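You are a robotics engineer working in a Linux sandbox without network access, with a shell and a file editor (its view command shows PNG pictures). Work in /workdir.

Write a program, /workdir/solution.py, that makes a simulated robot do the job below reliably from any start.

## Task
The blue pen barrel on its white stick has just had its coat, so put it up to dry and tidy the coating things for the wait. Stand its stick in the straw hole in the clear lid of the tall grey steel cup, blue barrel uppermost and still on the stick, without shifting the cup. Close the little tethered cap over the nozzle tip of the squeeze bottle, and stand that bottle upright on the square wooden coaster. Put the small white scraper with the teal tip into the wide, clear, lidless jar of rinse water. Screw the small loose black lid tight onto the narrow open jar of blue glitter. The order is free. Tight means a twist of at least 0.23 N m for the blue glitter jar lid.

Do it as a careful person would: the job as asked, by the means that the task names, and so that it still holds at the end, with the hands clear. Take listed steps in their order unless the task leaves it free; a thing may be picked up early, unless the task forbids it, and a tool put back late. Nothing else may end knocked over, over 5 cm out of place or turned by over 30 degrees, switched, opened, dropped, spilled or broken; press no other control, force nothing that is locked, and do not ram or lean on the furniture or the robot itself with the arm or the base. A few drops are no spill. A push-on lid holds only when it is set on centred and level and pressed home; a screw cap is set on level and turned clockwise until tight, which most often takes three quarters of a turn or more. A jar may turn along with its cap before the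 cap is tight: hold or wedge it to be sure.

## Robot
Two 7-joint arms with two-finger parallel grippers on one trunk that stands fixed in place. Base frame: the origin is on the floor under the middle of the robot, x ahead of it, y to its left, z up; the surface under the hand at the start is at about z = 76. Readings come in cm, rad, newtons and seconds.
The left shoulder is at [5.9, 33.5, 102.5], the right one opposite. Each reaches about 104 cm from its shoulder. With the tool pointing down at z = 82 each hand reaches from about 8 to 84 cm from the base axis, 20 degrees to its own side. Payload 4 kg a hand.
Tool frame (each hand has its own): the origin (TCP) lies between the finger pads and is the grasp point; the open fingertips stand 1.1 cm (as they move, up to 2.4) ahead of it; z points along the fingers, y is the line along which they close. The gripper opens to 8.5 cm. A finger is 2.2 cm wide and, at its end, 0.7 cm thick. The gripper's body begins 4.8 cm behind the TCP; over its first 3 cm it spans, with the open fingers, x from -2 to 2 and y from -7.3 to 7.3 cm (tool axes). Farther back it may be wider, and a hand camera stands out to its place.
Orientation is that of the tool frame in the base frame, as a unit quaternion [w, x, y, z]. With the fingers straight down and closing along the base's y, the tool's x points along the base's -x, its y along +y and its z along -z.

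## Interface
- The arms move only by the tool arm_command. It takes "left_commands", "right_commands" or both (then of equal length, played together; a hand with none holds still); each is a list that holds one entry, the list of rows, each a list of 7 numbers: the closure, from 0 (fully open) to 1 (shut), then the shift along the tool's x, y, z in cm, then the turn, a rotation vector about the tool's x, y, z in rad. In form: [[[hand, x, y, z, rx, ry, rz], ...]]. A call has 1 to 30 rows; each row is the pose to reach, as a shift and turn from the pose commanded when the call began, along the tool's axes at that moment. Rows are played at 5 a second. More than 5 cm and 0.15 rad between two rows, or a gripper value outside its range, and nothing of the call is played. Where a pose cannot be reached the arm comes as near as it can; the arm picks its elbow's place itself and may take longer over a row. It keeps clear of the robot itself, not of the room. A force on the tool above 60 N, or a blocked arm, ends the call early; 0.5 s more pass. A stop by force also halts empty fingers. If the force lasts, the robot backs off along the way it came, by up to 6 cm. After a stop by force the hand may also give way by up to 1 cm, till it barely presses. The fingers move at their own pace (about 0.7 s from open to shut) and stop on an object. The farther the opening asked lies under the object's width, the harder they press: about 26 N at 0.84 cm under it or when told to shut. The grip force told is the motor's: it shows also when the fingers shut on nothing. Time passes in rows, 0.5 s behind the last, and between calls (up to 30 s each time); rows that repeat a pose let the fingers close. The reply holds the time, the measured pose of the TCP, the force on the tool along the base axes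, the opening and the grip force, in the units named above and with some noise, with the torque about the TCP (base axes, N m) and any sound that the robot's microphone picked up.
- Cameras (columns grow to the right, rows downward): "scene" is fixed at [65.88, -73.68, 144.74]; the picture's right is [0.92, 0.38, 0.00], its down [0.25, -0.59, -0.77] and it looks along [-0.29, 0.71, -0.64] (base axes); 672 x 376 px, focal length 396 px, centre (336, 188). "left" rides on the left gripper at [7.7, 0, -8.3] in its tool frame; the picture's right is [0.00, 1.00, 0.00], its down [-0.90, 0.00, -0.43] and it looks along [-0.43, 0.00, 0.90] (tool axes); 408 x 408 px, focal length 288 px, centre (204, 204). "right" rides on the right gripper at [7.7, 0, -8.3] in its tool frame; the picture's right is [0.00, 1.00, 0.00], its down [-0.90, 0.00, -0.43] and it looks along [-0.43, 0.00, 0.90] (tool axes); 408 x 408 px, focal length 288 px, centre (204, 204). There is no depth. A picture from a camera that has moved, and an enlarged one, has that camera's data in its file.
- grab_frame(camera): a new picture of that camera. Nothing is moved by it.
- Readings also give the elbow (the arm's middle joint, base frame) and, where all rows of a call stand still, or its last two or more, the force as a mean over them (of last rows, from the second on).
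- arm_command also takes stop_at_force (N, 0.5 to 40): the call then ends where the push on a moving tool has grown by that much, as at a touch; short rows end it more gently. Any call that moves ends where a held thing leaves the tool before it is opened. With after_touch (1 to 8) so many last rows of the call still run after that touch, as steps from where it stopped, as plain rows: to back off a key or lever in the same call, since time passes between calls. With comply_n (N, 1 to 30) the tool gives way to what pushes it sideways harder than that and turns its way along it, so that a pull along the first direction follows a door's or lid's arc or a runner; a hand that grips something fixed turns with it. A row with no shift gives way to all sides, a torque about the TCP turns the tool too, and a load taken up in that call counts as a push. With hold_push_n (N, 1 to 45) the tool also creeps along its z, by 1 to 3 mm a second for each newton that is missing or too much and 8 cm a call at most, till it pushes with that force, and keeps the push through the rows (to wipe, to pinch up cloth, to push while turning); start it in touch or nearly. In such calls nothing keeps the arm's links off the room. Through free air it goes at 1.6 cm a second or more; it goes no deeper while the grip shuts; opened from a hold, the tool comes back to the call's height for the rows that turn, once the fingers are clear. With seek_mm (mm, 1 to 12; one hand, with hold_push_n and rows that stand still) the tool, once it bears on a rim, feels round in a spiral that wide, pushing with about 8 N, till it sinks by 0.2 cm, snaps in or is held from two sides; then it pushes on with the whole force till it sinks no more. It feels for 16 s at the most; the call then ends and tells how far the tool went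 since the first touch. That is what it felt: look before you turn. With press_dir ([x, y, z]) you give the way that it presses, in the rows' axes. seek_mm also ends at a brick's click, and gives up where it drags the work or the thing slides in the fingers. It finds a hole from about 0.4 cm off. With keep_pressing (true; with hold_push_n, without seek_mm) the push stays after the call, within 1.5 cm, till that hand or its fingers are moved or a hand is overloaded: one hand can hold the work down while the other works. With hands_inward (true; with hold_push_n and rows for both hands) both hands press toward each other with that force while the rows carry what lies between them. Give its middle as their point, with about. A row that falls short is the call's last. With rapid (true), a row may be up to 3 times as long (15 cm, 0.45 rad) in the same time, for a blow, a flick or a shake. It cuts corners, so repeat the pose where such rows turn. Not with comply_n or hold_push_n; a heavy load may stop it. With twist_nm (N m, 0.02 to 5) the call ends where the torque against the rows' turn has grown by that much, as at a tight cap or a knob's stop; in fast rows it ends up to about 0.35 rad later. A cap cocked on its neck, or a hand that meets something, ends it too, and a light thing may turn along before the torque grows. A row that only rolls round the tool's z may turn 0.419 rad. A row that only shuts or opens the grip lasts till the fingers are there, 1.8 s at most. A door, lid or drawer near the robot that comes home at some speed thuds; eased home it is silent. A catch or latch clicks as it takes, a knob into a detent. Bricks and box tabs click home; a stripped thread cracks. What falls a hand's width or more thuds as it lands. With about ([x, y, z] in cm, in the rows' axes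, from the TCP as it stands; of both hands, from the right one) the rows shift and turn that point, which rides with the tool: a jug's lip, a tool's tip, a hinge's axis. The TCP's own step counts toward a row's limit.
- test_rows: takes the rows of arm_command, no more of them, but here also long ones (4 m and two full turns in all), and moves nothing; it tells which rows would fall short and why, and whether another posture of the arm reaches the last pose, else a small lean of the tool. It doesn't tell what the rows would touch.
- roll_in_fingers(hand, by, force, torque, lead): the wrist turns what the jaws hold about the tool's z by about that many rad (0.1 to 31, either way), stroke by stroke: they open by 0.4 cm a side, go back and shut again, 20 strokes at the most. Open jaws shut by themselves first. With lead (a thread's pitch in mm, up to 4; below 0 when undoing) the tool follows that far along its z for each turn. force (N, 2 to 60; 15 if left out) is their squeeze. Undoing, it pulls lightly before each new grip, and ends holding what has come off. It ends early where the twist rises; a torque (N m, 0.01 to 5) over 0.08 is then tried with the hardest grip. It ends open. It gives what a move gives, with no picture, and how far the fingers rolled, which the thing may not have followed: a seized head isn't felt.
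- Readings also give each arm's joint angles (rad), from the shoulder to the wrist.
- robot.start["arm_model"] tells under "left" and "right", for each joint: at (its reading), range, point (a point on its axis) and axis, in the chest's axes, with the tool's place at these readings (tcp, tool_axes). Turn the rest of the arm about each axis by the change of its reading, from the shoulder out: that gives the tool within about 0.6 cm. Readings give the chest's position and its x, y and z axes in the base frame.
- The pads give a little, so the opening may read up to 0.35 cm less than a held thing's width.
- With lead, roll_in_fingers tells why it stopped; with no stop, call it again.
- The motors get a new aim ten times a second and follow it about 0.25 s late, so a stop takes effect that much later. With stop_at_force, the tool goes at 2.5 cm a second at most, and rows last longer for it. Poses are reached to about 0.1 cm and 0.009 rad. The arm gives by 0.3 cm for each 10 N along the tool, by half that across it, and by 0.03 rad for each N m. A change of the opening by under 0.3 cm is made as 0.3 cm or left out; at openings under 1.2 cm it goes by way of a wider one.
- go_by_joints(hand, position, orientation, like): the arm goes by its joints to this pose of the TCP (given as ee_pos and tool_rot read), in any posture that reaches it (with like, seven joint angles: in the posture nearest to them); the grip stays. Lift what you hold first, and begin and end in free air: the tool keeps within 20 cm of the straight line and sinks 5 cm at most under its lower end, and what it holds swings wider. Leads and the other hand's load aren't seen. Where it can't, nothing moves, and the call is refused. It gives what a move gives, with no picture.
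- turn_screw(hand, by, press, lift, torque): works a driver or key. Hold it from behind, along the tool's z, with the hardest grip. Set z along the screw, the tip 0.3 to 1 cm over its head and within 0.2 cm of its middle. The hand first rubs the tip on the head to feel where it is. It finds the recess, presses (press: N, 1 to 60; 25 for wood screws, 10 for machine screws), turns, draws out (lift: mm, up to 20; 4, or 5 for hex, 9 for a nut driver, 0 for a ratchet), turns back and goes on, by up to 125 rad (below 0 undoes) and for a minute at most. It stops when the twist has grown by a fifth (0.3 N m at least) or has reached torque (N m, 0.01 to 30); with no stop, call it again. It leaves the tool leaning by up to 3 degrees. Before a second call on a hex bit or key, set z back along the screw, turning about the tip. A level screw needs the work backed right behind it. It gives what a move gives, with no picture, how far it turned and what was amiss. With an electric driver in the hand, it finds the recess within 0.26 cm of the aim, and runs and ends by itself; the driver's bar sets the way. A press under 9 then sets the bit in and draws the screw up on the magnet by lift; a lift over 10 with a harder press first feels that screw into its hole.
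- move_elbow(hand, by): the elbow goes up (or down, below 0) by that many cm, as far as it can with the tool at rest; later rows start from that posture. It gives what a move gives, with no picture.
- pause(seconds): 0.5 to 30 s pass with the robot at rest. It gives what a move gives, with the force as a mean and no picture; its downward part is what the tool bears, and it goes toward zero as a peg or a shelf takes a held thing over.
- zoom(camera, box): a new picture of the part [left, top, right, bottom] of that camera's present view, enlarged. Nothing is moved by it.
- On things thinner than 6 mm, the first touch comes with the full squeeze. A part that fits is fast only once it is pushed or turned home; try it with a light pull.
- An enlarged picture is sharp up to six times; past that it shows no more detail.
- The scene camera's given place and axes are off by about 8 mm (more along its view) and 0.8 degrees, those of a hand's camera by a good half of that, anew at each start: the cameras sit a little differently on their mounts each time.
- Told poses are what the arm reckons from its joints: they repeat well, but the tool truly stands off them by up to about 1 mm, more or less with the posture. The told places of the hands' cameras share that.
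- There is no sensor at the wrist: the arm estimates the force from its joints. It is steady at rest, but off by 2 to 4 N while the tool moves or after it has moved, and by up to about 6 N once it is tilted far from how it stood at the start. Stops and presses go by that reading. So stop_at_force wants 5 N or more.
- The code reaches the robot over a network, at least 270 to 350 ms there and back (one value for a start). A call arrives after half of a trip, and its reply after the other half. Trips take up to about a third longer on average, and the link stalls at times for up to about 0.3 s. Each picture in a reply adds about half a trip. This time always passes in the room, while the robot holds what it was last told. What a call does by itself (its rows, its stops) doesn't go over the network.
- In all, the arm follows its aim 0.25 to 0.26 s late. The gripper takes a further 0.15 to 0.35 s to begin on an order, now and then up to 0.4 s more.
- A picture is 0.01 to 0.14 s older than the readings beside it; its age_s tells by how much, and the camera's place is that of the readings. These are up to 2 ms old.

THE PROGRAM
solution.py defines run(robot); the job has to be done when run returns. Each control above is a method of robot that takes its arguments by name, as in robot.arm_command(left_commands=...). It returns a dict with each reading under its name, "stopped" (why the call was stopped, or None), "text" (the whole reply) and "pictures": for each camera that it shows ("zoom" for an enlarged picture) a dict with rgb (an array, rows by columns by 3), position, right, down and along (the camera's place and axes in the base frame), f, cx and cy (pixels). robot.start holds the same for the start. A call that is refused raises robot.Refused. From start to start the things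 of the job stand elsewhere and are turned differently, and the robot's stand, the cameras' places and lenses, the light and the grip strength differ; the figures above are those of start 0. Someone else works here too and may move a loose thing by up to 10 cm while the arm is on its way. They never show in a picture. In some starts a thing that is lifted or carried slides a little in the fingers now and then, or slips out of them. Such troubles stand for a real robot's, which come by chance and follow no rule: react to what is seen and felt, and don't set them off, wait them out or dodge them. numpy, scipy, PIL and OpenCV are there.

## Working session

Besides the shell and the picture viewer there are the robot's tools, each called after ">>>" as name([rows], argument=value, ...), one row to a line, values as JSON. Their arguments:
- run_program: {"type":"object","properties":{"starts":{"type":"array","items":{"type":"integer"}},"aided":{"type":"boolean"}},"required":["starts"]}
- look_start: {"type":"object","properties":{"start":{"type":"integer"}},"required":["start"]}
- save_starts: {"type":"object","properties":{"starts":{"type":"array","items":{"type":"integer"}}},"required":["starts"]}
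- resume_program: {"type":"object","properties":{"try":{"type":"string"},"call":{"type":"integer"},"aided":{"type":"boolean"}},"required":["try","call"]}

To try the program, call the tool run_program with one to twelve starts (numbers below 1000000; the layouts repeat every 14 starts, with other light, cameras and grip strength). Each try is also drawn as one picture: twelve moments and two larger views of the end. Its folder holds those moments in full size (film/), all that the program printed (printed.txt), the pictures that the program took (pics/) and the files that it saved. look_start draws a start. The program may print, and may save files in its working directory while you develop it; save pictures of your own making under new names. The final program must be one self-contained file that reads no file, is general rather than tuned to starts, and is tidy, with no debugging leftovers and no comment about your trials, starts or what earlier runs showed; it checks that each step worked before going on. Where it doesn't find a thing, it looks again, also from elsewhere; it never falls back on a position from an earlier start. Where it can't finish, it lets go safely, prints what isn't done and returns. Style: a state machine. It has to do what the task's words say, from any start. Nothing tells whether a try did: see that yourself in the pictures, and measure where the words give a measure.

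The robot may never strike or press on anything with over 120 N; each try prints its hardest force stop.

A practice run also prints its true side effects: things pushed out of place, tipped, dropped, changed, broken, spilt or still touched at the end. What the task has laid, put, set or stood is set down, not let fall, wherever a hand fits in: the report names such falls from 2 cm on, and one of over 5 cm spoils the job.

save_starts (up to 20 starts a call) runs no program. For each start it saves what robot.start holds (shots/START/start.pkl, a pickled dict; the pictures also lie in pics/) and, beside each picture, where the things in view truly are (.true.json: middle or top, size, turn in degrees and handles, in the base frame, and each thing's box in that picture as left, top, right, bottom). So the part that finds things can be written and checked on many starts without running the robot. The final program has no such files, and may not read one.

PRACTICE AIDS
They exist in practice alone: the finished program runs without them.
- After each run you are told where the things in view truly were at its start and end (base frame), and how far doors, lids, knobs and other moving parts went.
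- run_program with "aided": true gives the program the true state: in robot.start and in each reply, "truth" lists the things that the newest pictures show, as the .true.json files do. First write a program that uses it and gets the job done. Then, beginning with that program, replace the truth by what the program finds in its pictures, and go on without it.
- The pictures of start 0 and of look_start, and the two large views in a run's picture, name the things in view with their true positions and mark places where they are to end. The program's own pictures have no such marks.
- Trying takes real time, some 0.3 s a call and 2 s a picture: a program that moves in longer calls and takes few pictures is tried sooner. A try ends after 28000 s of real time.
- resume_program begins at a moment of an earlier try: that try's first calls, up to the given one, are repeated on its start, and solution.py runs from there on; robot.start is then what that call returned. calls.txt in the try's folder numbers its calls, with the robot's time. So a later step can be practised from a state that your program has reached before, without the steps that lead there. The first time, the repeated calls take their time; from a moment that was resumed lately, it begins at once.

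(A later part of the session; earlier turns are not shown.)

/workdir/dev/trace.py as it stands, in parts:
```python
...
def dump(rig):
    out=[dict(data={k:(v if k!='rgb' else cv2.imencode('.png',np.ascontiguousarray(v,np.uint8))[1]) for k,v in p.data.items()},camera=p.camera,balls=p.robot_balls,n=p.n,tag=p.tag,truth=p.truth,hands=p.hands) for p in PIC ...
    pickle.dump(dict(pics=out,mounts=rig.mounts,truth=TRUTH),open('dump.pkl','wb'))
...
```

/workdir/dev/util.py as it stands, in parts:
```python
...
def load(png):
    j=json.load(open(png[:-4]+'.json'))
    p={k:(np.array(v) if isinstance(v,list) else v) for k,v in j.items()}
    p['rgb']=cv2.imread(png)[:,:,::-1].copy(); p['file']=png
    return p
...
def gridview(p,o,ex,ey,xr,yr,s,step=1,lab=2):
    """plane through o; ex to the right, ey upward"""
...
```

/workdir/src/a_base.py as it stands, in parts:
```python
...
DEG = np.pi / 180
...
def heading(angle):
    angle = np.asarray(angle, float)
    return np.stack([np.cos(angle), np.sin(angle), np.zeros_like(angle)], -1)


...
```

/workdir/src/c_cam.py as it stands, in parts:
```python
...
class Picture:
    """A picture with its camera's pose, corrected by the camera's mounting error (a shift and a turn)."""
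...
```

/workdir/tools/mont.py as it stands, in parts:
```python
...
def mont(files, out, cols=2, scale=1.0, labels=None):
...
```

```bash
cd /workdir && cat src/c_cam.py && cat dev/trace.py dev/e3.py dev/mock.py dev/util.py tools/mont.py
```

```text
# ---------------------------------------------------------------- cameras

class Picture:
    """A picture with its camera's pose, corrected by the camera's mounting error (a shift and a turn)."""

    def __init__(self, data, camera, mount, robot_balls):
        self.data, self.camera, self.robot_balls = data, camera, robot_balls
        self.rgb = np.ascontiguousarray(data["rgb"], np.uint8)
        self.grey = cv2.cvtColor(self.rgb, cv2.COLOR_RGB2GRAY).astype(np.float32)
        self.f, self.centre = data["f"], np.array([data["cx"], data["cy"]]) - 0.5
        self.remount(mount)

    def remount(self, mount):
        told = np.column_stack([self.data["right"], self.data["down"], self.data["along"]])
        self.place = np.array(self.data["position"]) + told @ mount[:3]
        self.axes = told @ Rotation.from_rotvec(mount[3:6]).as_matrix()
        self.cache = {}

    def project(self, places):
        local = (np.asarray(places) - self.place) @ self.axes
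        return self.centre + self.f * local[..., :2] / np.maximum(local[..., 2:], 1e-3)

    def rays(self, pixels):
        flat = (np.asarray(pixels) - self.centre) / self.f
        return flat @ self.axes[:, :2].T + self.axes[:, 2]

    def on_level(self, pixels, z):
        rays = self.rays(pixels)
        return self.place + rays * (z - self.place[2]) / np.minimum(rays[..., 2:], -1e-3)

    def scale(self, place):
        """Pixels to the cm at a place."""
        return self.f / max(1.0, (np.asarray(place) - self.place) @ self.axes[:, 2])

    def sample(self, layer, pixels, outside=0.0):
        pixels = np.clip(pixels, -1e4, 1e4).astype(np.float32)
        grid = pixels.reshape(-1, pixels.shape[-2] if pixels.ndim > 1 else 1, 2)
        values = np.concatenate([cv2.remap(layer, grid[i:i + 30000], None, cv2.INTER_LINEAR, borderValue=[outside] * 4)
                                 for i in range(0, len(grid), 30000)])
        return values.reshape(pixels.shape[:-1] + layer.shape[2:])

    @property
    def free(self):
        """1 where the robot does not hide the room, else 0."""
        if "free" not in self.cache:
            rows, columns = self.grey.shape
            rays = unit(self.rays(np.stack(np.meshgrid(np.arange(1, columns, 3), np.arange(1, rows, 3)), -1)))
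            offsets = self.robot_balls[:, :3] - self.place
            distance, radii = np.linalg.norm(offsets, axis=1), self.robot_balls[:, 3] + 0.3
            outside = distance > radii + 1.5
            hidden = (rays @ offsets[outside].T > np.sqrt(distance[outside] ** 2 - radii[outside] ** 2)).any(-1)
            self.cache["free"] = cv2.resize((~hidden).astype(np.float32), (columns, rows))
        return self.cache["free"]

    def sees(self, places):
        return self.sample(self.free, self.project(places)) > 0.9

    def specks(self):
        """Pixels of small, lone, bright dots on a dark ground."""
        if "specks" not in self.cache:
            ground = cv2.medianBlur(self.grey.astype(np.uint8), 9)
            lift = cv2.GaussianBlur(self.grey - ground, (0, 0), 0.9)
            fence = np.pad(np.zeros((7, 7), np.uint8), 2, constant_values=1)
            peaks = ((lift == cv2.dilate(lift, np.ones((5, 5)))) & (lift > max(2, 9 * np.median(np.abs(lift))))
                     & (lift > 2 * cv2.dilate(np.abs(lift), fence)) & (ground < 140) & (self.free > 0.5))
            v, u = np.add(np.nonzero(peaks[5:-5, 5:-5]), 5)

            def vertex(before, after):
                return 0.5 * (before - after) / (before + after - 2 * lift[v, u] - 1e-6)
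            self.cache["specks"] = np.column_stack([u + vertex(lift[v, u - 1], lift[v, u + 1]),
                                                    v + vertex(lift[v - 1, u], lift[v + 1, u])])
        return self.cache["specks"]


def fit_mount(pictures):
    """The mounting error that makes the specks on the bench coincide in all pictures, and the count of pairs."""
    specks = [picture.specks() for picture in pictures]

    def on_bench(guess):
        for picture in pictures:
            picture.remount(guess)
        return [picture.on_level(dots, TABLE + guess[6])[:, :2] for picture, dots in zip(pictures, specks)]

    def misfit(guess):
        spots = on_bench(guess)
        prior = guess / (1, 1, 1, 0.02, 0.02, 0.02, 0.3)
        return np.concatenate([(spots[i][a] - spots[j][b]).ravel() / 0.04 for i, j, a, b in pairs] + [prior])

    mount, pairs = np.zeros(7), []
    for search, agree in ((3.5, 0.35), (0.6, 0.25), (0.2, 0.2)):
        spots, pairs = on_bench(mount), []
        for i in range(len(pictures)):
            for j in range(i):
                offsets = spots[i][:, None] - spots[j][None]
                a, b = np.nonzero(np.linalg.norm(offsets, axis=2) < search)
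                votes = np.linalg.norm(offsets[a, b][:, None] - offsets[a, b][None], axis=2) < agree
                if len(a) and votes.sum(1).max() >= 6 + len(a) / 50:
                    winners = votes[votes.sum(1).argmax()]
                    pairs.append((i, j, a[winners], b[winners]))
        mount = least_squares(misfit, mount, loss="soft_l1").x
    on_bench(mount)
    return mount, sum(len(pair[2]) for pair in pairs)


def view_pose(target, azimuth, dip, distance, flipped=False):
    """The tool pose whose camera sees the target clear of the fingers, along `azimuth` and `dip` below level."""
    lead = CAMERA_TILT - 0.2
    frame = tool_frame(azimuth, dip + (lead if flipped else -lead), flipped)
    sight = frame @ [-np.sin(lead), 0, np.cos(lead)]
    return np.asarray(target) - distance * sight - frame @ CAMERA_PLACE, frame


class Rig:
    """The robot: its latest readings, its arms and cameras, and the upright things that it must keep clear of."""

    def __init__(self, robot):
        self.robot, self.readings = robot, robot.start
        self.left, self.right = self.arms = Arm(self, "left"), Arm(self, "right")
        self.left.other, self.right.other = self.right, self.left
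        self.mounts = {camera: np.zeros(6) for camera in ("left", "right", "scene")}
        self.standing = {}
        self.first = {camera: self.picture(data, camera) for camera, data in robot.start["pictures"].items()}

    def call(self, control, **arguments):
        reply = getattr(self.robot, control)(**arguments)
        if "left_ee_pos" in reply:
            self.readings = reply
        return reply

    def obstacles(self, arm):
        """Upright cylinders (x, y, radius, top) by name."""
        x, y, z = arm.other.shoulder
        return {**self.standing, "trunk": (-5.5, 0.0, 3.0, np.inf), "other arm's foot": (x, y, 5.0, z)}

    def picture(self, data, camera):
        balls = [arm.balls(arm.posture, load=np.zeros((0, 4))) for arm in self.arms]
        return Picture(data, camera, self.mounts[camera], np.vstack([np.column_stack([b[0][0], b[1]]) for b in balls]))

    def grab(self, camera):
        return self.picture(self.call("grab_frame", camera=camera)["pictures"][camera], camera)

    def zoom(self, arm, target, radius):
        """An enlarged picture of what lies within `radius` of the target, by a hand's camera."""
        mount = self.mounts[arm.side]
        sin, cos = np.sin(CAMERA_TILT), np.cos(CAMERA_TILT)
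        local = (arm.to_tool(target) - CAMERA_PLACE) @ [[0, -cos, -sin], [1, 0, 0], [0, -sin, cos]] - mount[:3]
        local = local @ Rotation.from_rotvec(mount[3:6]).as_matrix()
        scale = CAMERA_F / max(local[2], 1.0)
        half = int(np.clip(radius * scale, CAMERA_SIZE / 12, CAMERA_SIZE / 2))
        if half > 0.45 * CAMERA_SIZE:
            return self.grab(arm.side)
        u, v = (int(value) for value in np.clip(CAMERA_SIZE / 2 + scale * local[:2], half, CAMERA_SIZE - half))
        reply = self.call("zoom", camera=arm.side, box=[u - half, v - half, u + half, v + half])
        return self.picture(reply["pictures"]["zoom"], arm.side)

    def plan_view(self, arm, target, azimuth, dip, distance, leeway=40 * DEG):
        """A plan that brings the arm's camera as near as it can to the wished view."""
        views = [(swing, tip, farther) for swing in np.linspace(-leeway, leeway, 9)
                 for tip in np.array([0, -10, 10, -20, 20]) * DEG for farther in (0, 6)]
        return arm.choose([[view_pose(target, azimuth + swing, dip + tip, distance + farther)] for swing, tip, farther in views],
                          [0.7 * abs(swing) / leeway + 4 * abs(tip) + 0.1 * farther for swing, tip, farther in views], margin=3.0)

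    def view(self, arm, target, azimuth, dip, distance, **leeway):
        plan = self.plan_view(arm, target, azimuth, dip, distance, **leeway)
        if plan is None:
            raise Trouble(f"the {arm.side} camera cannot be brought to look there")
        arm.fly(plan.postures[0])


# ---- development tracing (not part of the final program)
import pickle, time
np.set_printoptions(precision=2, suppress=True, linewidth=220)
TRUTH={}; PICS=[]; NCALL=[0]; TAG=['']
_call=Rig.call
def _traced(self, control, **kw):
    NCALL[0]+=1
    try: r=_call(self, control, **kw)
    except self.robot.Refused as e:
        print(f'[{NCALL[0]}] {control} REFUSED',e); raise
    for t in r.get('truth',[]): TRUTH[t['name']]=dict(t,n=NCALL[0])
    if 'left_ee_pos' in r:
        sides=[kw['hand']] if 'hand' in kw else [s for s in ('left','right') if f'{s}_commands' in kw] or ['left','right']
        extra=[l for l in r['text'].split('\n') if not l.startswith(('left_','right_','chest','clock','left joints','right joints'))]
        opts={k:v for k,v in kw.items() if k not in('left_commands','right_commands','hand','position','orientation','like')}
        for s in sides:
            a=getattr(self,s)
            print(f"[{NCALL[0]} t={r['clock']}] {control[:3]} {s[0]} p={a.place} F={a.reading('wrist_force')} T={a.reading('ft_torque')} w={a.width} gf={a.reading('finger_force')} q={a.posture}"
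                  +(f" dq={np.abs(a.posture-kw['like']).max():.2f}" if 'like' in kw else ''),opts or '',extra or '')
    return r
Rig.call=_traced
_pic=Rig.picture
def _kept(self,data,camera):
    p=_pic(self,data,camera); p.n=NCALL[0]; p.tag=TAG[0]; p.truth=dict(TRUTH)
    p.hands={a.side:(a.place,a.frame,a.width) for a in self.arms}
    PICS.append(p); return p
Rig.picture=_kept
def dump(rig):
    out=[dict(data={k:(v if k!='rgb' else cv2.imencode('.png',np.ascontiguousarray(v,np.uint8))[1]) for k,v in p.data.items()},camera=p.camera,balls=p.robot_balls,n=p.n,tag=p.tag,truth=p.truth,hands=p.hands) for p in PICS]
    pickle.dump(dict(pics=out,mounts=rig.mounts,truth=TRUTH),open('dump.pkl','wb'))
def truth_start(robot):
    for t in robot.start.get('truth',[]): TRUTH[t['name']]=dict(t,n=0)
def T(name,key='centre'): return np.array(TRUTH[name][key],float)
def truth_obstacles(rig):
    rig.standing={'cup':(*(T('clear cup lid')[:2]-[0,.4]),5.2,94.0),'bottle':(*T('squeeze bottle')[:2],3.3,96.3),
                  'water jar':(*T('rinse water jar')[:2],3.6,85.0),'glitter jar':(*T('blue glitter jar')[:2],2.3,84.0)}
def run(robot):
    truth_start(robot); t0=time.time()
    rig=Rig(robot)
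    try:
        rig.standing={'unseen':(220,0,200,97.0)}
        rig.right.park()
        for arm in rig.arms:
            s=arm.sign
            pics=[rig.first[arm.side]]
            for x,y,az,dip in [(40,-6,-75,50),(66,3,-25,62),(36,10,-45,85),(36,42,10,85)]:
                rig.view(arm,(x,y*s,TABLE),az*s*DEG,dip*DEG,48); TAG[0]='survey'; pics.append(rig.grab(arm.side))
            m,n=fit_mount(pics); rig.mounts[arm.side]=m[:6]; print('MOUNT',arm.side,m*[1,1,1,57.3,57.3,57.3,1],n)
            arm.park()
        rig.grab('scene')
        truth_obstacles(rig)
        b=T('squeeze bottle'); arm=rig.left if b[1]>0 else rig.right
        az=bearing(b-arm.shoulder); TAG[0]='cap'
        for da,dip in ((0,75),(-30*arm.sign,40),(25*arm.sign,45)):
            rig.view(arm,at_height(b,94),az+da*DEG,dip*DEG,23,leeway=15*DEG); rig.zoom(arm,at_height(b,94),4.5)
    finally:
        dump(rig); print('real',time.time()-t0,'cpu',time.process_time())
"""Kinematic stand-in for planning tests: no physics, blank pictures."""
import pickle, numpy as np, sys
sys.path.insert(0,'/workdir/dev')
from lib0 import Chain, Rot
class Mock:
    class Refused(Exception): pass
    def __init__(s,n):
        import json
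        s.start=pickle.load(open(f'/workdir/shots/{n}/start.pkl','rb'))
        s.start['truth']=json.load(open(f'/workdir/shots/{n}/pics/000_scene.true.json'))['things']
        s.ch={k:Chain(s.start['arm_model'][k],np.array(s.start['chest position'])) for k in('left','right')}
        s.q={k:np.array(s.start[f'{k}_joint angles']) for k in s.ch}; s.w={k:8.5 for k in s.ch}; s.t=0; s.npic=0
    def reply(s,**kw):
        r=dict(stopped=None,text='clock',clock=round(s.t,1),pictures={}); r['chest position']=s.start['chest position']
        for k in s.ch:
            p,R,_,_=s.ch[k].fk(s.q[k])
            r.update({f'{k}_ee_pos':p[0],f'{k}_tool_rot':Rot.from_matrix(R[0]).as_quat(scalar_first=True),f'{k}_joint angles':s.q[k].copy(),f'{k}_gripper_width':s.w[k],
                      f'{k}_wrist_force':[0,0,0],f'{k}_mean force':[0,0,0],f'{k}_ft_torque':[0,0,0],f'{k}_finger_force':0})
        r.update(kw); return r
    def go_by_joints(s,hand,position,orientation,like):
        s.t+=1+np.abs(s.q[hand]-like).max()/0.35; s.q[hand]=np.array(like); return s.reply()
    def pause(s,seconds): s.t+=seconds; return s.reply()
    def test_rows(s,**kw): return dict(stopped=None,text='ok')
    def arm_command(s,**kw):
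        for k in s.ch:
            if f'{k}_commands' in kw:
                rows=np.array(kw[f'{k}_commands'][0]); assert len(rows)<=30
                d=np.diff(np.vstack([np.zeros(7),rows]),axis=0)
                assert np.linalg.norm(d[:,1:4],axis=1).max()<=5 and np.linalg.norm(d[:,4:],axis=1).max()<=.419
                p,R,_,_=s.ch[k].fk(s.q[k])
                for r in rows:
                    q,ok=s.ch[k].ik(p[0]+R[0]@r[1:4],R[0]@Rot.from_rotvec(r[4:]).as_matrix(),s.q[k],margin=0); s.q[k]=q[0]; s.w[k]=8.5*(1-r[0])
                s.t+=1+.2*len(rows)
        return s.reply()
    def pic(s,camera):
        s.npic+=1
        if camera=='scene': return s.start['pictures']['scene']
        p,R,_,_=s.ch[camera].fk(s.q[camera]); p,R=p[0],R[0]
        return dict(position=p+R@[7.7,0,-8.33],right=R@[0,1,0],down=R@[-.9023,0,-.4312],along=R@[-.4312,0,.9023],f=287.8,cx=204,cy=204,rgb=np.zeros((408,408,3),np.uint8))
    def grab_frame(s,camera): return dict(stopped=None,text='',pictures={camera:s.pic(camera)})
    def zoom(s,camera,box): return dict(stopped=None,text='',pictures={'zoom':s.pic(camera)})
if __name__=='__main__':
    import runpy,os
    m=runpy.run_path('/workdir/solution.py'); os.chdir('/tmp')
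    for n in sys.argv[1:]: m['run'](Mock(int(n)))
import json,glob,cv2,numpy as np,os
def load(png):
    j=json.load(open(png[:-4]+'.json'))
    p={k:(np.array(v) if isinstance(v,list) else v) for k,v in j.items()}
    p['rgb']=cv2.imread(png)[:,:,::-1].copy(); p['file']=png
    return p
from scipy.spatial.transform import Rotation as Rot
CAL0={'left':np.array([0.25,-0.31,0.65,-0.09/57.3,0.38/57.3,-0.07/57.3]),'right':np.array([-0.3,0.41,-0.82,-0.29/57.3,-0.2/57.3,-0.1/57.3])}
def fix(p,x):
    A=np.c_[p['right'],p['down'],p['along']]; B=A@Rot.from_rotvec(x[3:6]).as_matrix()
    return dict(p,position=p['position']+A@x[:3],right=B[:,0],down=B[:,1],along=B[:,2])
def proj(c,P):
    d=np.asarray(P,float)-c['position']; z=d@c['along']
    return np.stack([c['cx']+c['f']*(d@c['right'])/z,c['cy']+c['f']*(d@c['down'])/z],-1)
def gridview(p,o,ex,ey,xr,yr,s,step=1,lab=2):
    """plane through o; ex to the right, ey upward"""
    xs=np.arange(xr[0],xr[1],1/s); ys=np.arange(yr[1],yr[0],-1/s)
    P=np.array(o)+xs[None,:,None]*np.array(ex)+ys[:,None,None]*np.array(ey)
    uv=(proj(p,P)-.5).astype(np.float32)
    im=cv2.remap(p['rgb'][:,:,::-1].copy(),uv[...,0],uv[...,1],cv2.INTER_CUBIC); g=im.copy()
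    for k,x in enumerate(np.arange(xr[0],xr[1],step)):
        u=int(round((x-xr[0])*s)); cv2.line(g,(u,0),(u,9999),(0,255,0),1)
    for k,y in enumerate(np.arange(yr[0],yr[1],step)):
        v=int(round((yr[1]-y)*s)); cv2.line(g,(0,v),(9999,v),(0,255,0),1)
    im=cv2.addWeighted(im,.8,g,.2,0)
    for x in np.arange(xr[0],xr[1],step*lab): cv2.putText(im,f'{x:g}',(int((x-xr[0])*s),12),0,.38,(0,0,255),1)
    for y in np.arange(yr[0],yr[1],step*lab): cv2.putText(im,f'{y:g}',(0,int((yr[1]-y)*s)),0,.38,(0,0,255),1)
    return im
import sys, cv2, numpy as np
def mont(files, out, cols=2, scale=1.0, labels=None):
    ims=[]
    for i,f in enumerate(files):
        im=cv2.imread(f) if isinstance(f,str) else f.copy()
        if scale!=1: im=cv2.resize(im,None,fx=scale,fy=scale,interpolation=cv2.INTER_CUBIC if scale>1 else cv2.INTER_AREA)
        lab=labels[i] if labels else (f[-28:] if isinstance(f,str) else str(i))
        cv2.putText(im,lab,(4,14),cv2.FONT_HERSHEY_SIMPLEX,0.45,(0,255,255),1)
        ims.append(im)
    h=max(i.shape[0] for i in ims); w=max(i.shape[1] for i in ims)
    rows=(len(ims)+cols-1)//cols
    M=np.zeros((rows*h,cols*w,3),np.uint8)
    for k,im in enumerate(ims):
        r,c=divmod(k,cols); M[r*h:r*h+im.shape[0],c*w:c*w+im.shape[1]]=im
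    cv2.imwrite(out,M)
if __name__=='__main__':
    mont(sys.argv[4:],sys.argv[1],int(sys.argv[2]),float(sys.argv[3]))
```

View /workdir/start0/pics/000_scene.png

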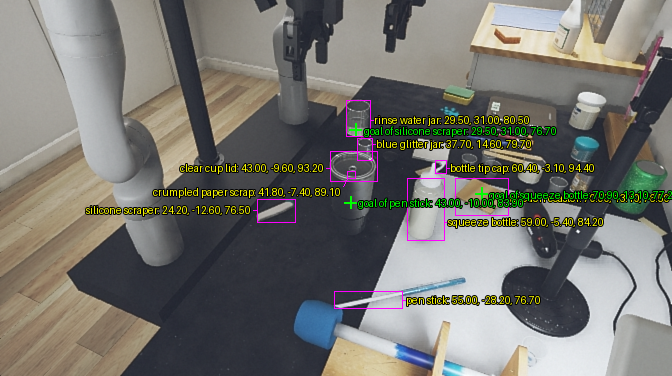

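```bash
cd /workdir && python3 -c "
import json
for t in json.load(open('shots/0/pics/000_scene.true.json'))['things']: print(t)
"
```

```text
{'name': 'bottle tip cap', 'centre': [60.4, -3.1, 94.4], 'handles': [[60.5, -2.9, 94.9]], 'moves': 'turns', 'axis': [-0.86, 0.51, 0.0], 'pivot': [59.4, -4.7, 93.3], 'now': 72.0, 'shut_open': [0.0, 100.0], 'box': [435, 160, 446, 173]}
{'name': 'squeeze bottle', 'centre': [59.0, -5.4, 84.2], 'size': [6.1, 6.1, 16.2], 'yaw': -107.0, 'tilt': 0, 'foot_top_z': [76.1, 92.3], 'box': [407, 178, 444, 240]}
{'name': 'wooden coaster', 'centre': [70.9, 13.1, 76.5], 'size': [10.0, 10.0, 0.8], 'yaw': 70.0, 'tilt': 0, 'foot_top_z': [76.1, 76.9], 'box': [455, 178, 508, 215]}
{'name': 'silicone scraper', 'centre': [24.2, -12.6, 76.5], 'size': [10.8, 3.9, 1.0], 'yaw': 53.0, 'tilt': 0, 'foot_top_z': [76.0, 77.0], 'box': [257, 199, 295, 222]}
{'name': 'rinse water jar', 'centre': [29.5, 31.0, 80.5], 'size': [7.2, 7.2, 9.0], 'yaw': -160.0, 'tilt': 0, 'foot_top_z': [76.0, 85.0], 'box': [346, 100, 370, 136]}
{'name': 'blue glitter jar', 'centre': [37.7, 14.6, 79.7], 'size': [4.0, 4.0, 7.5], 'yaw': 123.0, 'tilt': 0, 'foot_top_z': [76.0, 83.5], 'box': [357, 138, 372, 160]}
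{'name': 'pen stick', 'centre': [55.0, -28.2, 76.7], 'size': [0.7, 0.7, 19.0], 'yaw': 127.0, 'tilt': 90, 'foot_top_z': [76.4, 77.1], 'box': [334, 291, 402, 308]}
{'name': 'drying cup straw hole', 'top': [43.0, -10.0, 83.9], 'size': [1.2, 1.2], 'yaw': -90.0}
{'name': 'clear cup lid', 'centre': [43.0, -9.6, 93.2], 'size': [10.5, 9.6, 1.8], 'yaw': -90.0, 'tilt': 0, 'foot_top_z': [92.3, 94.0], 'box': [330, 151, 377, 181]}
{'name': 'crumpled paper scrap', 'centre': [40.2, -8.9, 89.0], 'size': [1.9, 1.9, 1.9], 'yaw': -51.0, 'tilt': 114, 'foot_top_z': [87.7, 90.3]}
{'name': 'crumpled paper scrap', 'centre': [41.8, -13.0, 88.6], 'size': [2.0, 1.9, 1.9], 'yaw': -119.0, 'tilt': 120, 'foot_top_z': [87.2, 90.1]}
{'name': 'crumpled paper scrap', 'centre': [41.8, -7.4, 89.1], 'size': [2.0, 1.9, 2.0], 'yaw': 116.0, 'tilt': 19, 'foot_top_z': [87.7, 90.5], 'box': [347, 171, 355, 178]}
{'name': 'crumpled paper scrap', 'centre': [44.3, -12.9, 88.7], 'size': [1.9, 1.9, 1.9], 'yaw': -26.0, 'tilt': 123, 'foot_top_z': [87.1, 90.4]}
{'name': 'crumpled paper scrap', 'centre': [44.3, -7.1, 88.7], 'size': [1.9, 1.9, 2.0], 'yaw': -142.0, 'tilt': 108, 'foot_top_z': [87.2, 90.2]}
{'name': 'crumpled paper scrap', 'centre': [43.1, -13.2, 87.3], 'size': [2.0, 1.9, 1.9], 'yaw': 100.0, 'tilt': 51, 'foot_top_z': [85.8, 88.8]}
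{'name': 'crumpled paper scrap', 'centre': [42.8, -6.8, 87.6], 'size': [1.9, 1.9, 2.0], 'yaw': 100.0, 'tilt': 118, 'foot_top_z': [85.9, 89.2]}
```

```bash
cd /workdir && cat > dev/data.py <<'EOF'
"""Load dumps with the classes of src/."""
import glob, pickle, sys, cv2, numpy as np
sys.path.insert(0,'/workdir/tools')
from mont import mont
np.set_printoptions(precision=2, suppress=True, linewidth=200)
_src='\n'.join(open(f).read() for f in sorted(glob.glob('/workdir/src/[a-d]*_*.py')))
open('/tmp/_all.py','w').write(_src)
exec(compile(_src,'/tmp/_all.py','exec'),globals())
def load(folder):
    d=pickle.load(open(f'/workdir/runs/{folder}/dump.pkl','rb'))
    out=[]
    for p in d['pics']:
        data=dict(p['data']); data['rgb']=cv2.imdecode(data['rgb'],cv2.IMREAD_COLOR)
        q=Picture(data,p['camera'],d['mounts'][p['camera']],p['balls']); q.tag=p['tag']; q.truth=p['truth']; q.n=p['n']; q.hands=p['hands']
        out.append(q)
    return out,d
def bgr(p): return p.rgb[:,:,::-1].copy()
EOF
python3 - <<'EOF'
import sys; sys.path.insert(0,'/workdir/dev')
from data import *
P,d=load('006_start3')
print([(p.camera,p.tag) for p in P])
S=[p for p in P if p.camera!='scene' and p.tag!='cap']
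mont([bgr(p) for p in S],'/workdir/view/a.png',4,1.0,[p.camera for p in S])
EOF
```

```text
[('scene', ''), ('right', ''), ('left', ''), ('left', 'survey'), ('left', 'survey'), ('left', 'survey'), ('left', 'survey'), ('right', 'survey'), ('right', 'survey'), ('right', 'survey'), ('right', 'survey'), ('scene', 'survey'), ('right', 'cap'), ('right', 'cap'), ('right', 'cap')]
```

View /workdir/view/a.png

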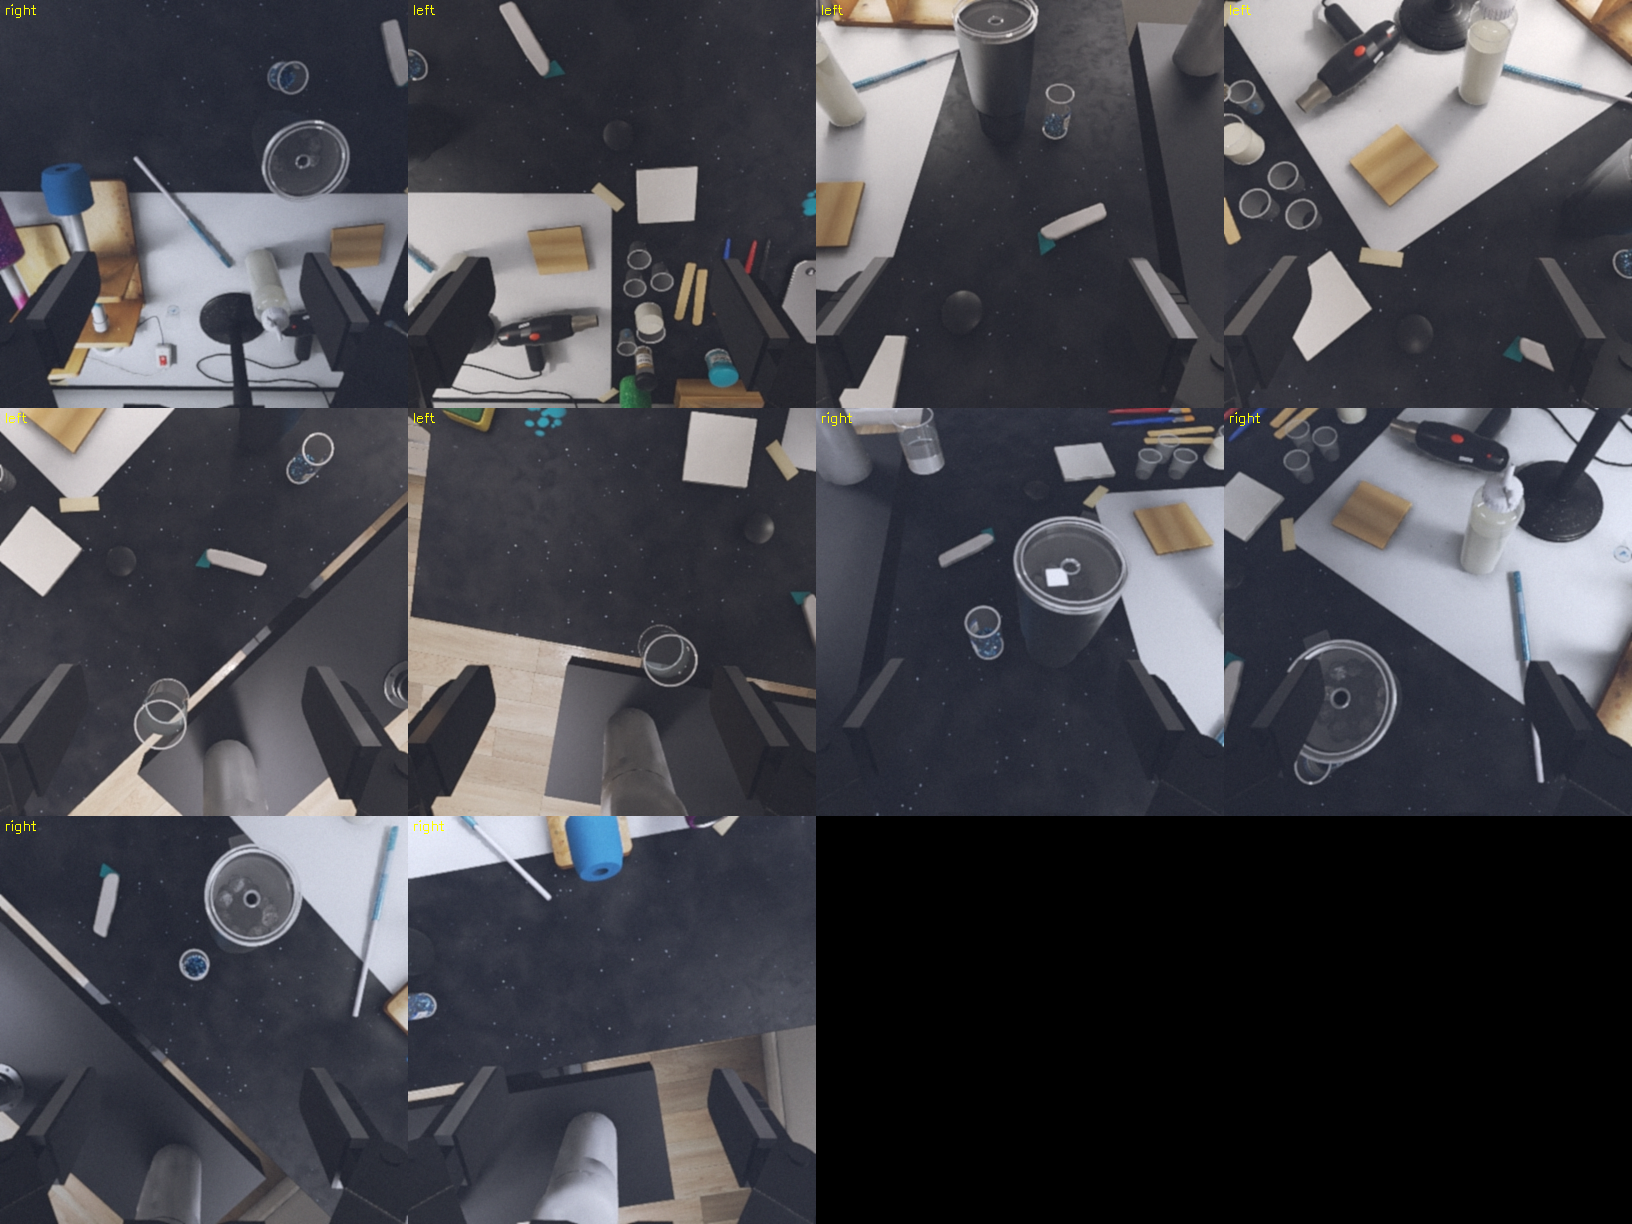

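```bash
cd /workdir && python3 - <<'EOF'
import sys; sys.path.insert(0,'/workdir/dev')
from data import *
ims=[];labs=[]
for s in (0,3,5,8):
    P,d=load(f'006_start{s}')
    for p in P:
        if p.tag=='cap': ims.append(bgr(p)); labs.append(f'{s}')
mont(ims,'/workdir/view/a.png',3,0.9,labs)
EOF
```

```text
(no output)
```

View /workdir/view/a.png

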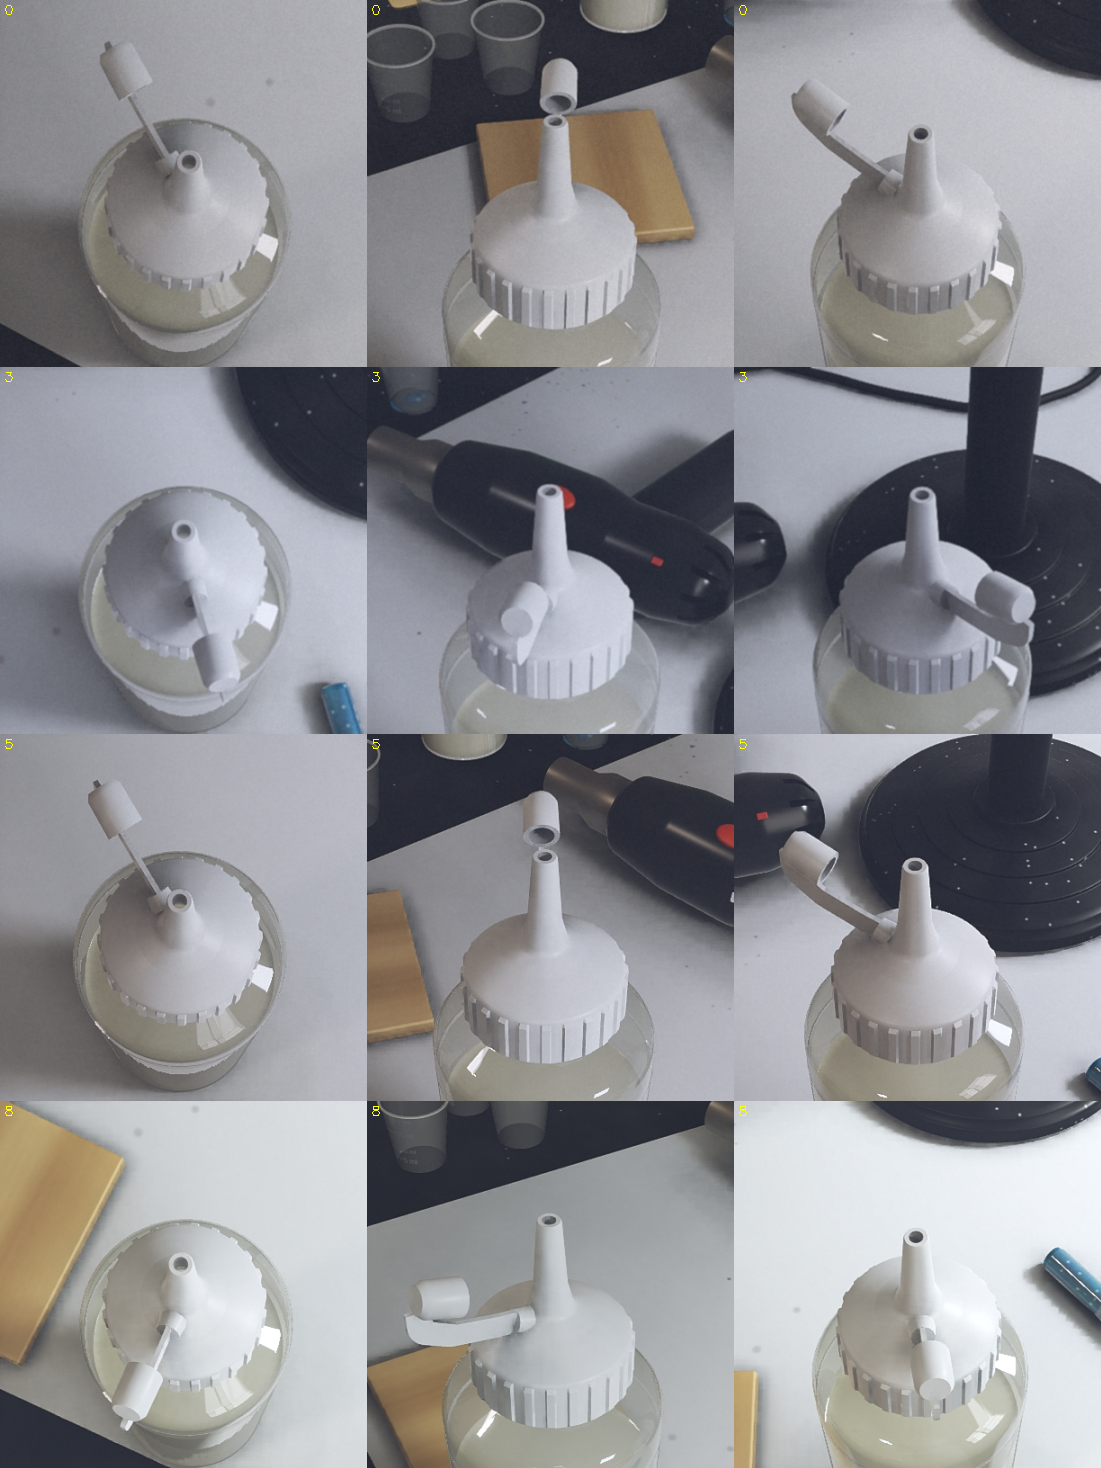

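```bash
cd /workdir && python3 - <<'EOF'
import json
for s in range(14):
    T={}
    for c in ('scene','left','right'):
        for t in json.load(open(f'shots/{s}/pics/000_{c}.true.json'))['things']: T[t['name']]=t
    def c(n): return tuple(T[n]['centre'][:2]) if n in T else None
    print(s,'cup',c('clear cup lid'),'lid',c('blue glitter jar lid'),'gj',c('blue glitter jar'),'wj',c('rinse water jar'),'scr',c('silicone scraper'),T['silicone scraper']['yaw'],'bot',c('squeeze bottle'),(T['squeeze bottle']['yaw']+166+180)%360-180,'coa',c('wooden coaster'))
EOF
python3 - <<'EOF'
import sys; sys.path.insert(0,'/workdir/dev')
from data import *
import util
ims=[]
for s in (0,3):
  P,d=load(f'006_start{s}')
  t=d['truth']; c=np.array(t['pen stick']['centre']); a=(t['pen stick']['yaw']-90)*DEG
  print(t['pen stick'],t['top-coated pen barrel'])
  for i in (1,9):
    p=P[i]; q=dict(position=p.place,right=p.axes[:,0],down=p.axes[:,1],along=p.axes[:,2],f=p.f,cx=204,cy=204,rgb=p.rgb)
    ims.append(util.gridview(q,c-9.5*heading(a),heading(a),heading(a+np.pi/2),(-2,30),(-2,2),40))
cv2.imwrite('/workdir/view/a.png',np.vstack(ims))
EOF
```

```text
0 cup (43.0, -9.6) lid None gj (37.7, 14.6) wj (29.5, 31.0) scr (24.2, -12.6) 53.0 bot (59.0, -5.4) 59.0 coa (70.9, 13.1)
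1 cup (43.0, -9.6) lid (44.0, 20.0) gj (41.8, 31.4) wj (32.9, 29.1) scr (27.7, 15.1) -177.0 bot (58.4, -7.7) -36.0 coa (60.3, 11.5)
2 cup (48.0, -4.6) lid None gj (46.1, 10.9) wj (29.3, 41.1) scr (34.5, -8.3) 80.0 bot (65.3, -2.4) 123.0 coa (69.4, 16.0)
3 cup (43.0, -9.6) lid None gj (34.3, -9.8) wj (22.7, 31.3) scr (31.3, 8.0) 26.0 bot (69.8, -10.1) -145.0 coa (66.1, 9.1)
4 cup (43.0, -9.6) lid None gj (30.6, 0.9) wj (41.5, 37.0) scr (44.7, 10.7) 18.0 bot (74.0, 13.1) 63.0 coa (61.5, -4.9)
5 cup (43.0, -9.6) lid None gj (30.2, -6.2) wj (28.2, 42.2) scr (42.2, 10.3) 78.0 bot (63.6, -7.7) 56.0 coa (63.9, 12.1)
6 cup (48.0, -9.6) lid None gj (37.9, 12.1) wj (30.9, 30.6) scr (38.8, 1.7) 124.0 bot (78.2, 12.3) -89.0 coa (64.8, 4.1)
7 cup (43.0, -9.6) lid None gj (34.7, 8.9) wj (25.1, 25.8) scr (26.9, 7.0) 72.0 bot (64.0, -4.1) 30.0 coa (59.8, 12.8)
8 cup (43.0, -9.6) lid None gj (35.5, 0.4) wj (33.5, 46.5) scr (25.2, 12.4) -26.0 bot (57.6, -9.6) -177.0 coa (60.8, 2.5)
9 cup (43.0, -9.6) lid None gj (32.9, -3.8) wj (34.6, 44.7) scr (33.6, 16.9) -153.0 bot (60.0, -10.0) 57.0 coa (60.5, 9.4)
10 cup (43.0, -14.6) lid None gj (24.9, -5.7) wj (29.4, 29.1) scr (37.6, 6.9) -91.0 bot (71.8, -5.2) 57.0 coa (65.2, 5.3)
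11 cup (43.0, -4.6) lid None gj (32.6, -0.1) wj (35.8, 54.0) scr (28.0, 12.5) -75.0 bot (71.9, 2.0) -174.0 coa (60.0, 7.8)
12 cup (43.0, -9.6) lid None gj (33.2, 11.3) wj (43.5, 6.2) scr (30.2, -2.8) 168.0 bot (72.1, 13.9) -62.0 coa (59.7, 4.3)
13 cup (48.0, -14.6) lid None gj (36.8, -16.6) wj (37.4, 25.1) scr (50.9, 1.3) 34.0 bot (76.9, 5.5) -28.0 coa (68.7, -6.4)
{'name': 'pen stick', 'centre': [55.0, -28.2, 76.7], 'size': [0.7, 0.7, 19.0], 'yaw': 127.0, 'tilt': 90, 'foot_top_z': [76.4, 77.1], 'n': 30} {'name': 'top-coated pen barrel', 'centre': [65.4, -20.5, 76.7], 'size': [1.1, 1.1, 14.0], 'yaw': 127.0, 'tilt': 90, 'foot_top_z': [76.1, 77.3], 'n': 30}
{'name': 'pen stick', 'centre': [55.0, -28.2, 76.7], 'size': [0.7, 0.7, 19.0], 'yaw': 127.0, 'tilt': 90, 'foot_top_z': [76.4, 77.1], 'n': 30} {'name': 'top-coated pen barrel', 'centre': [65.4, -20.5, 76.7], 'size': [1.1, 1.1, 14.0], 'yaw': 127.0, 'tilt': 90, 'foot_top_z': [76.1, 77.3], 'n': 30}
```

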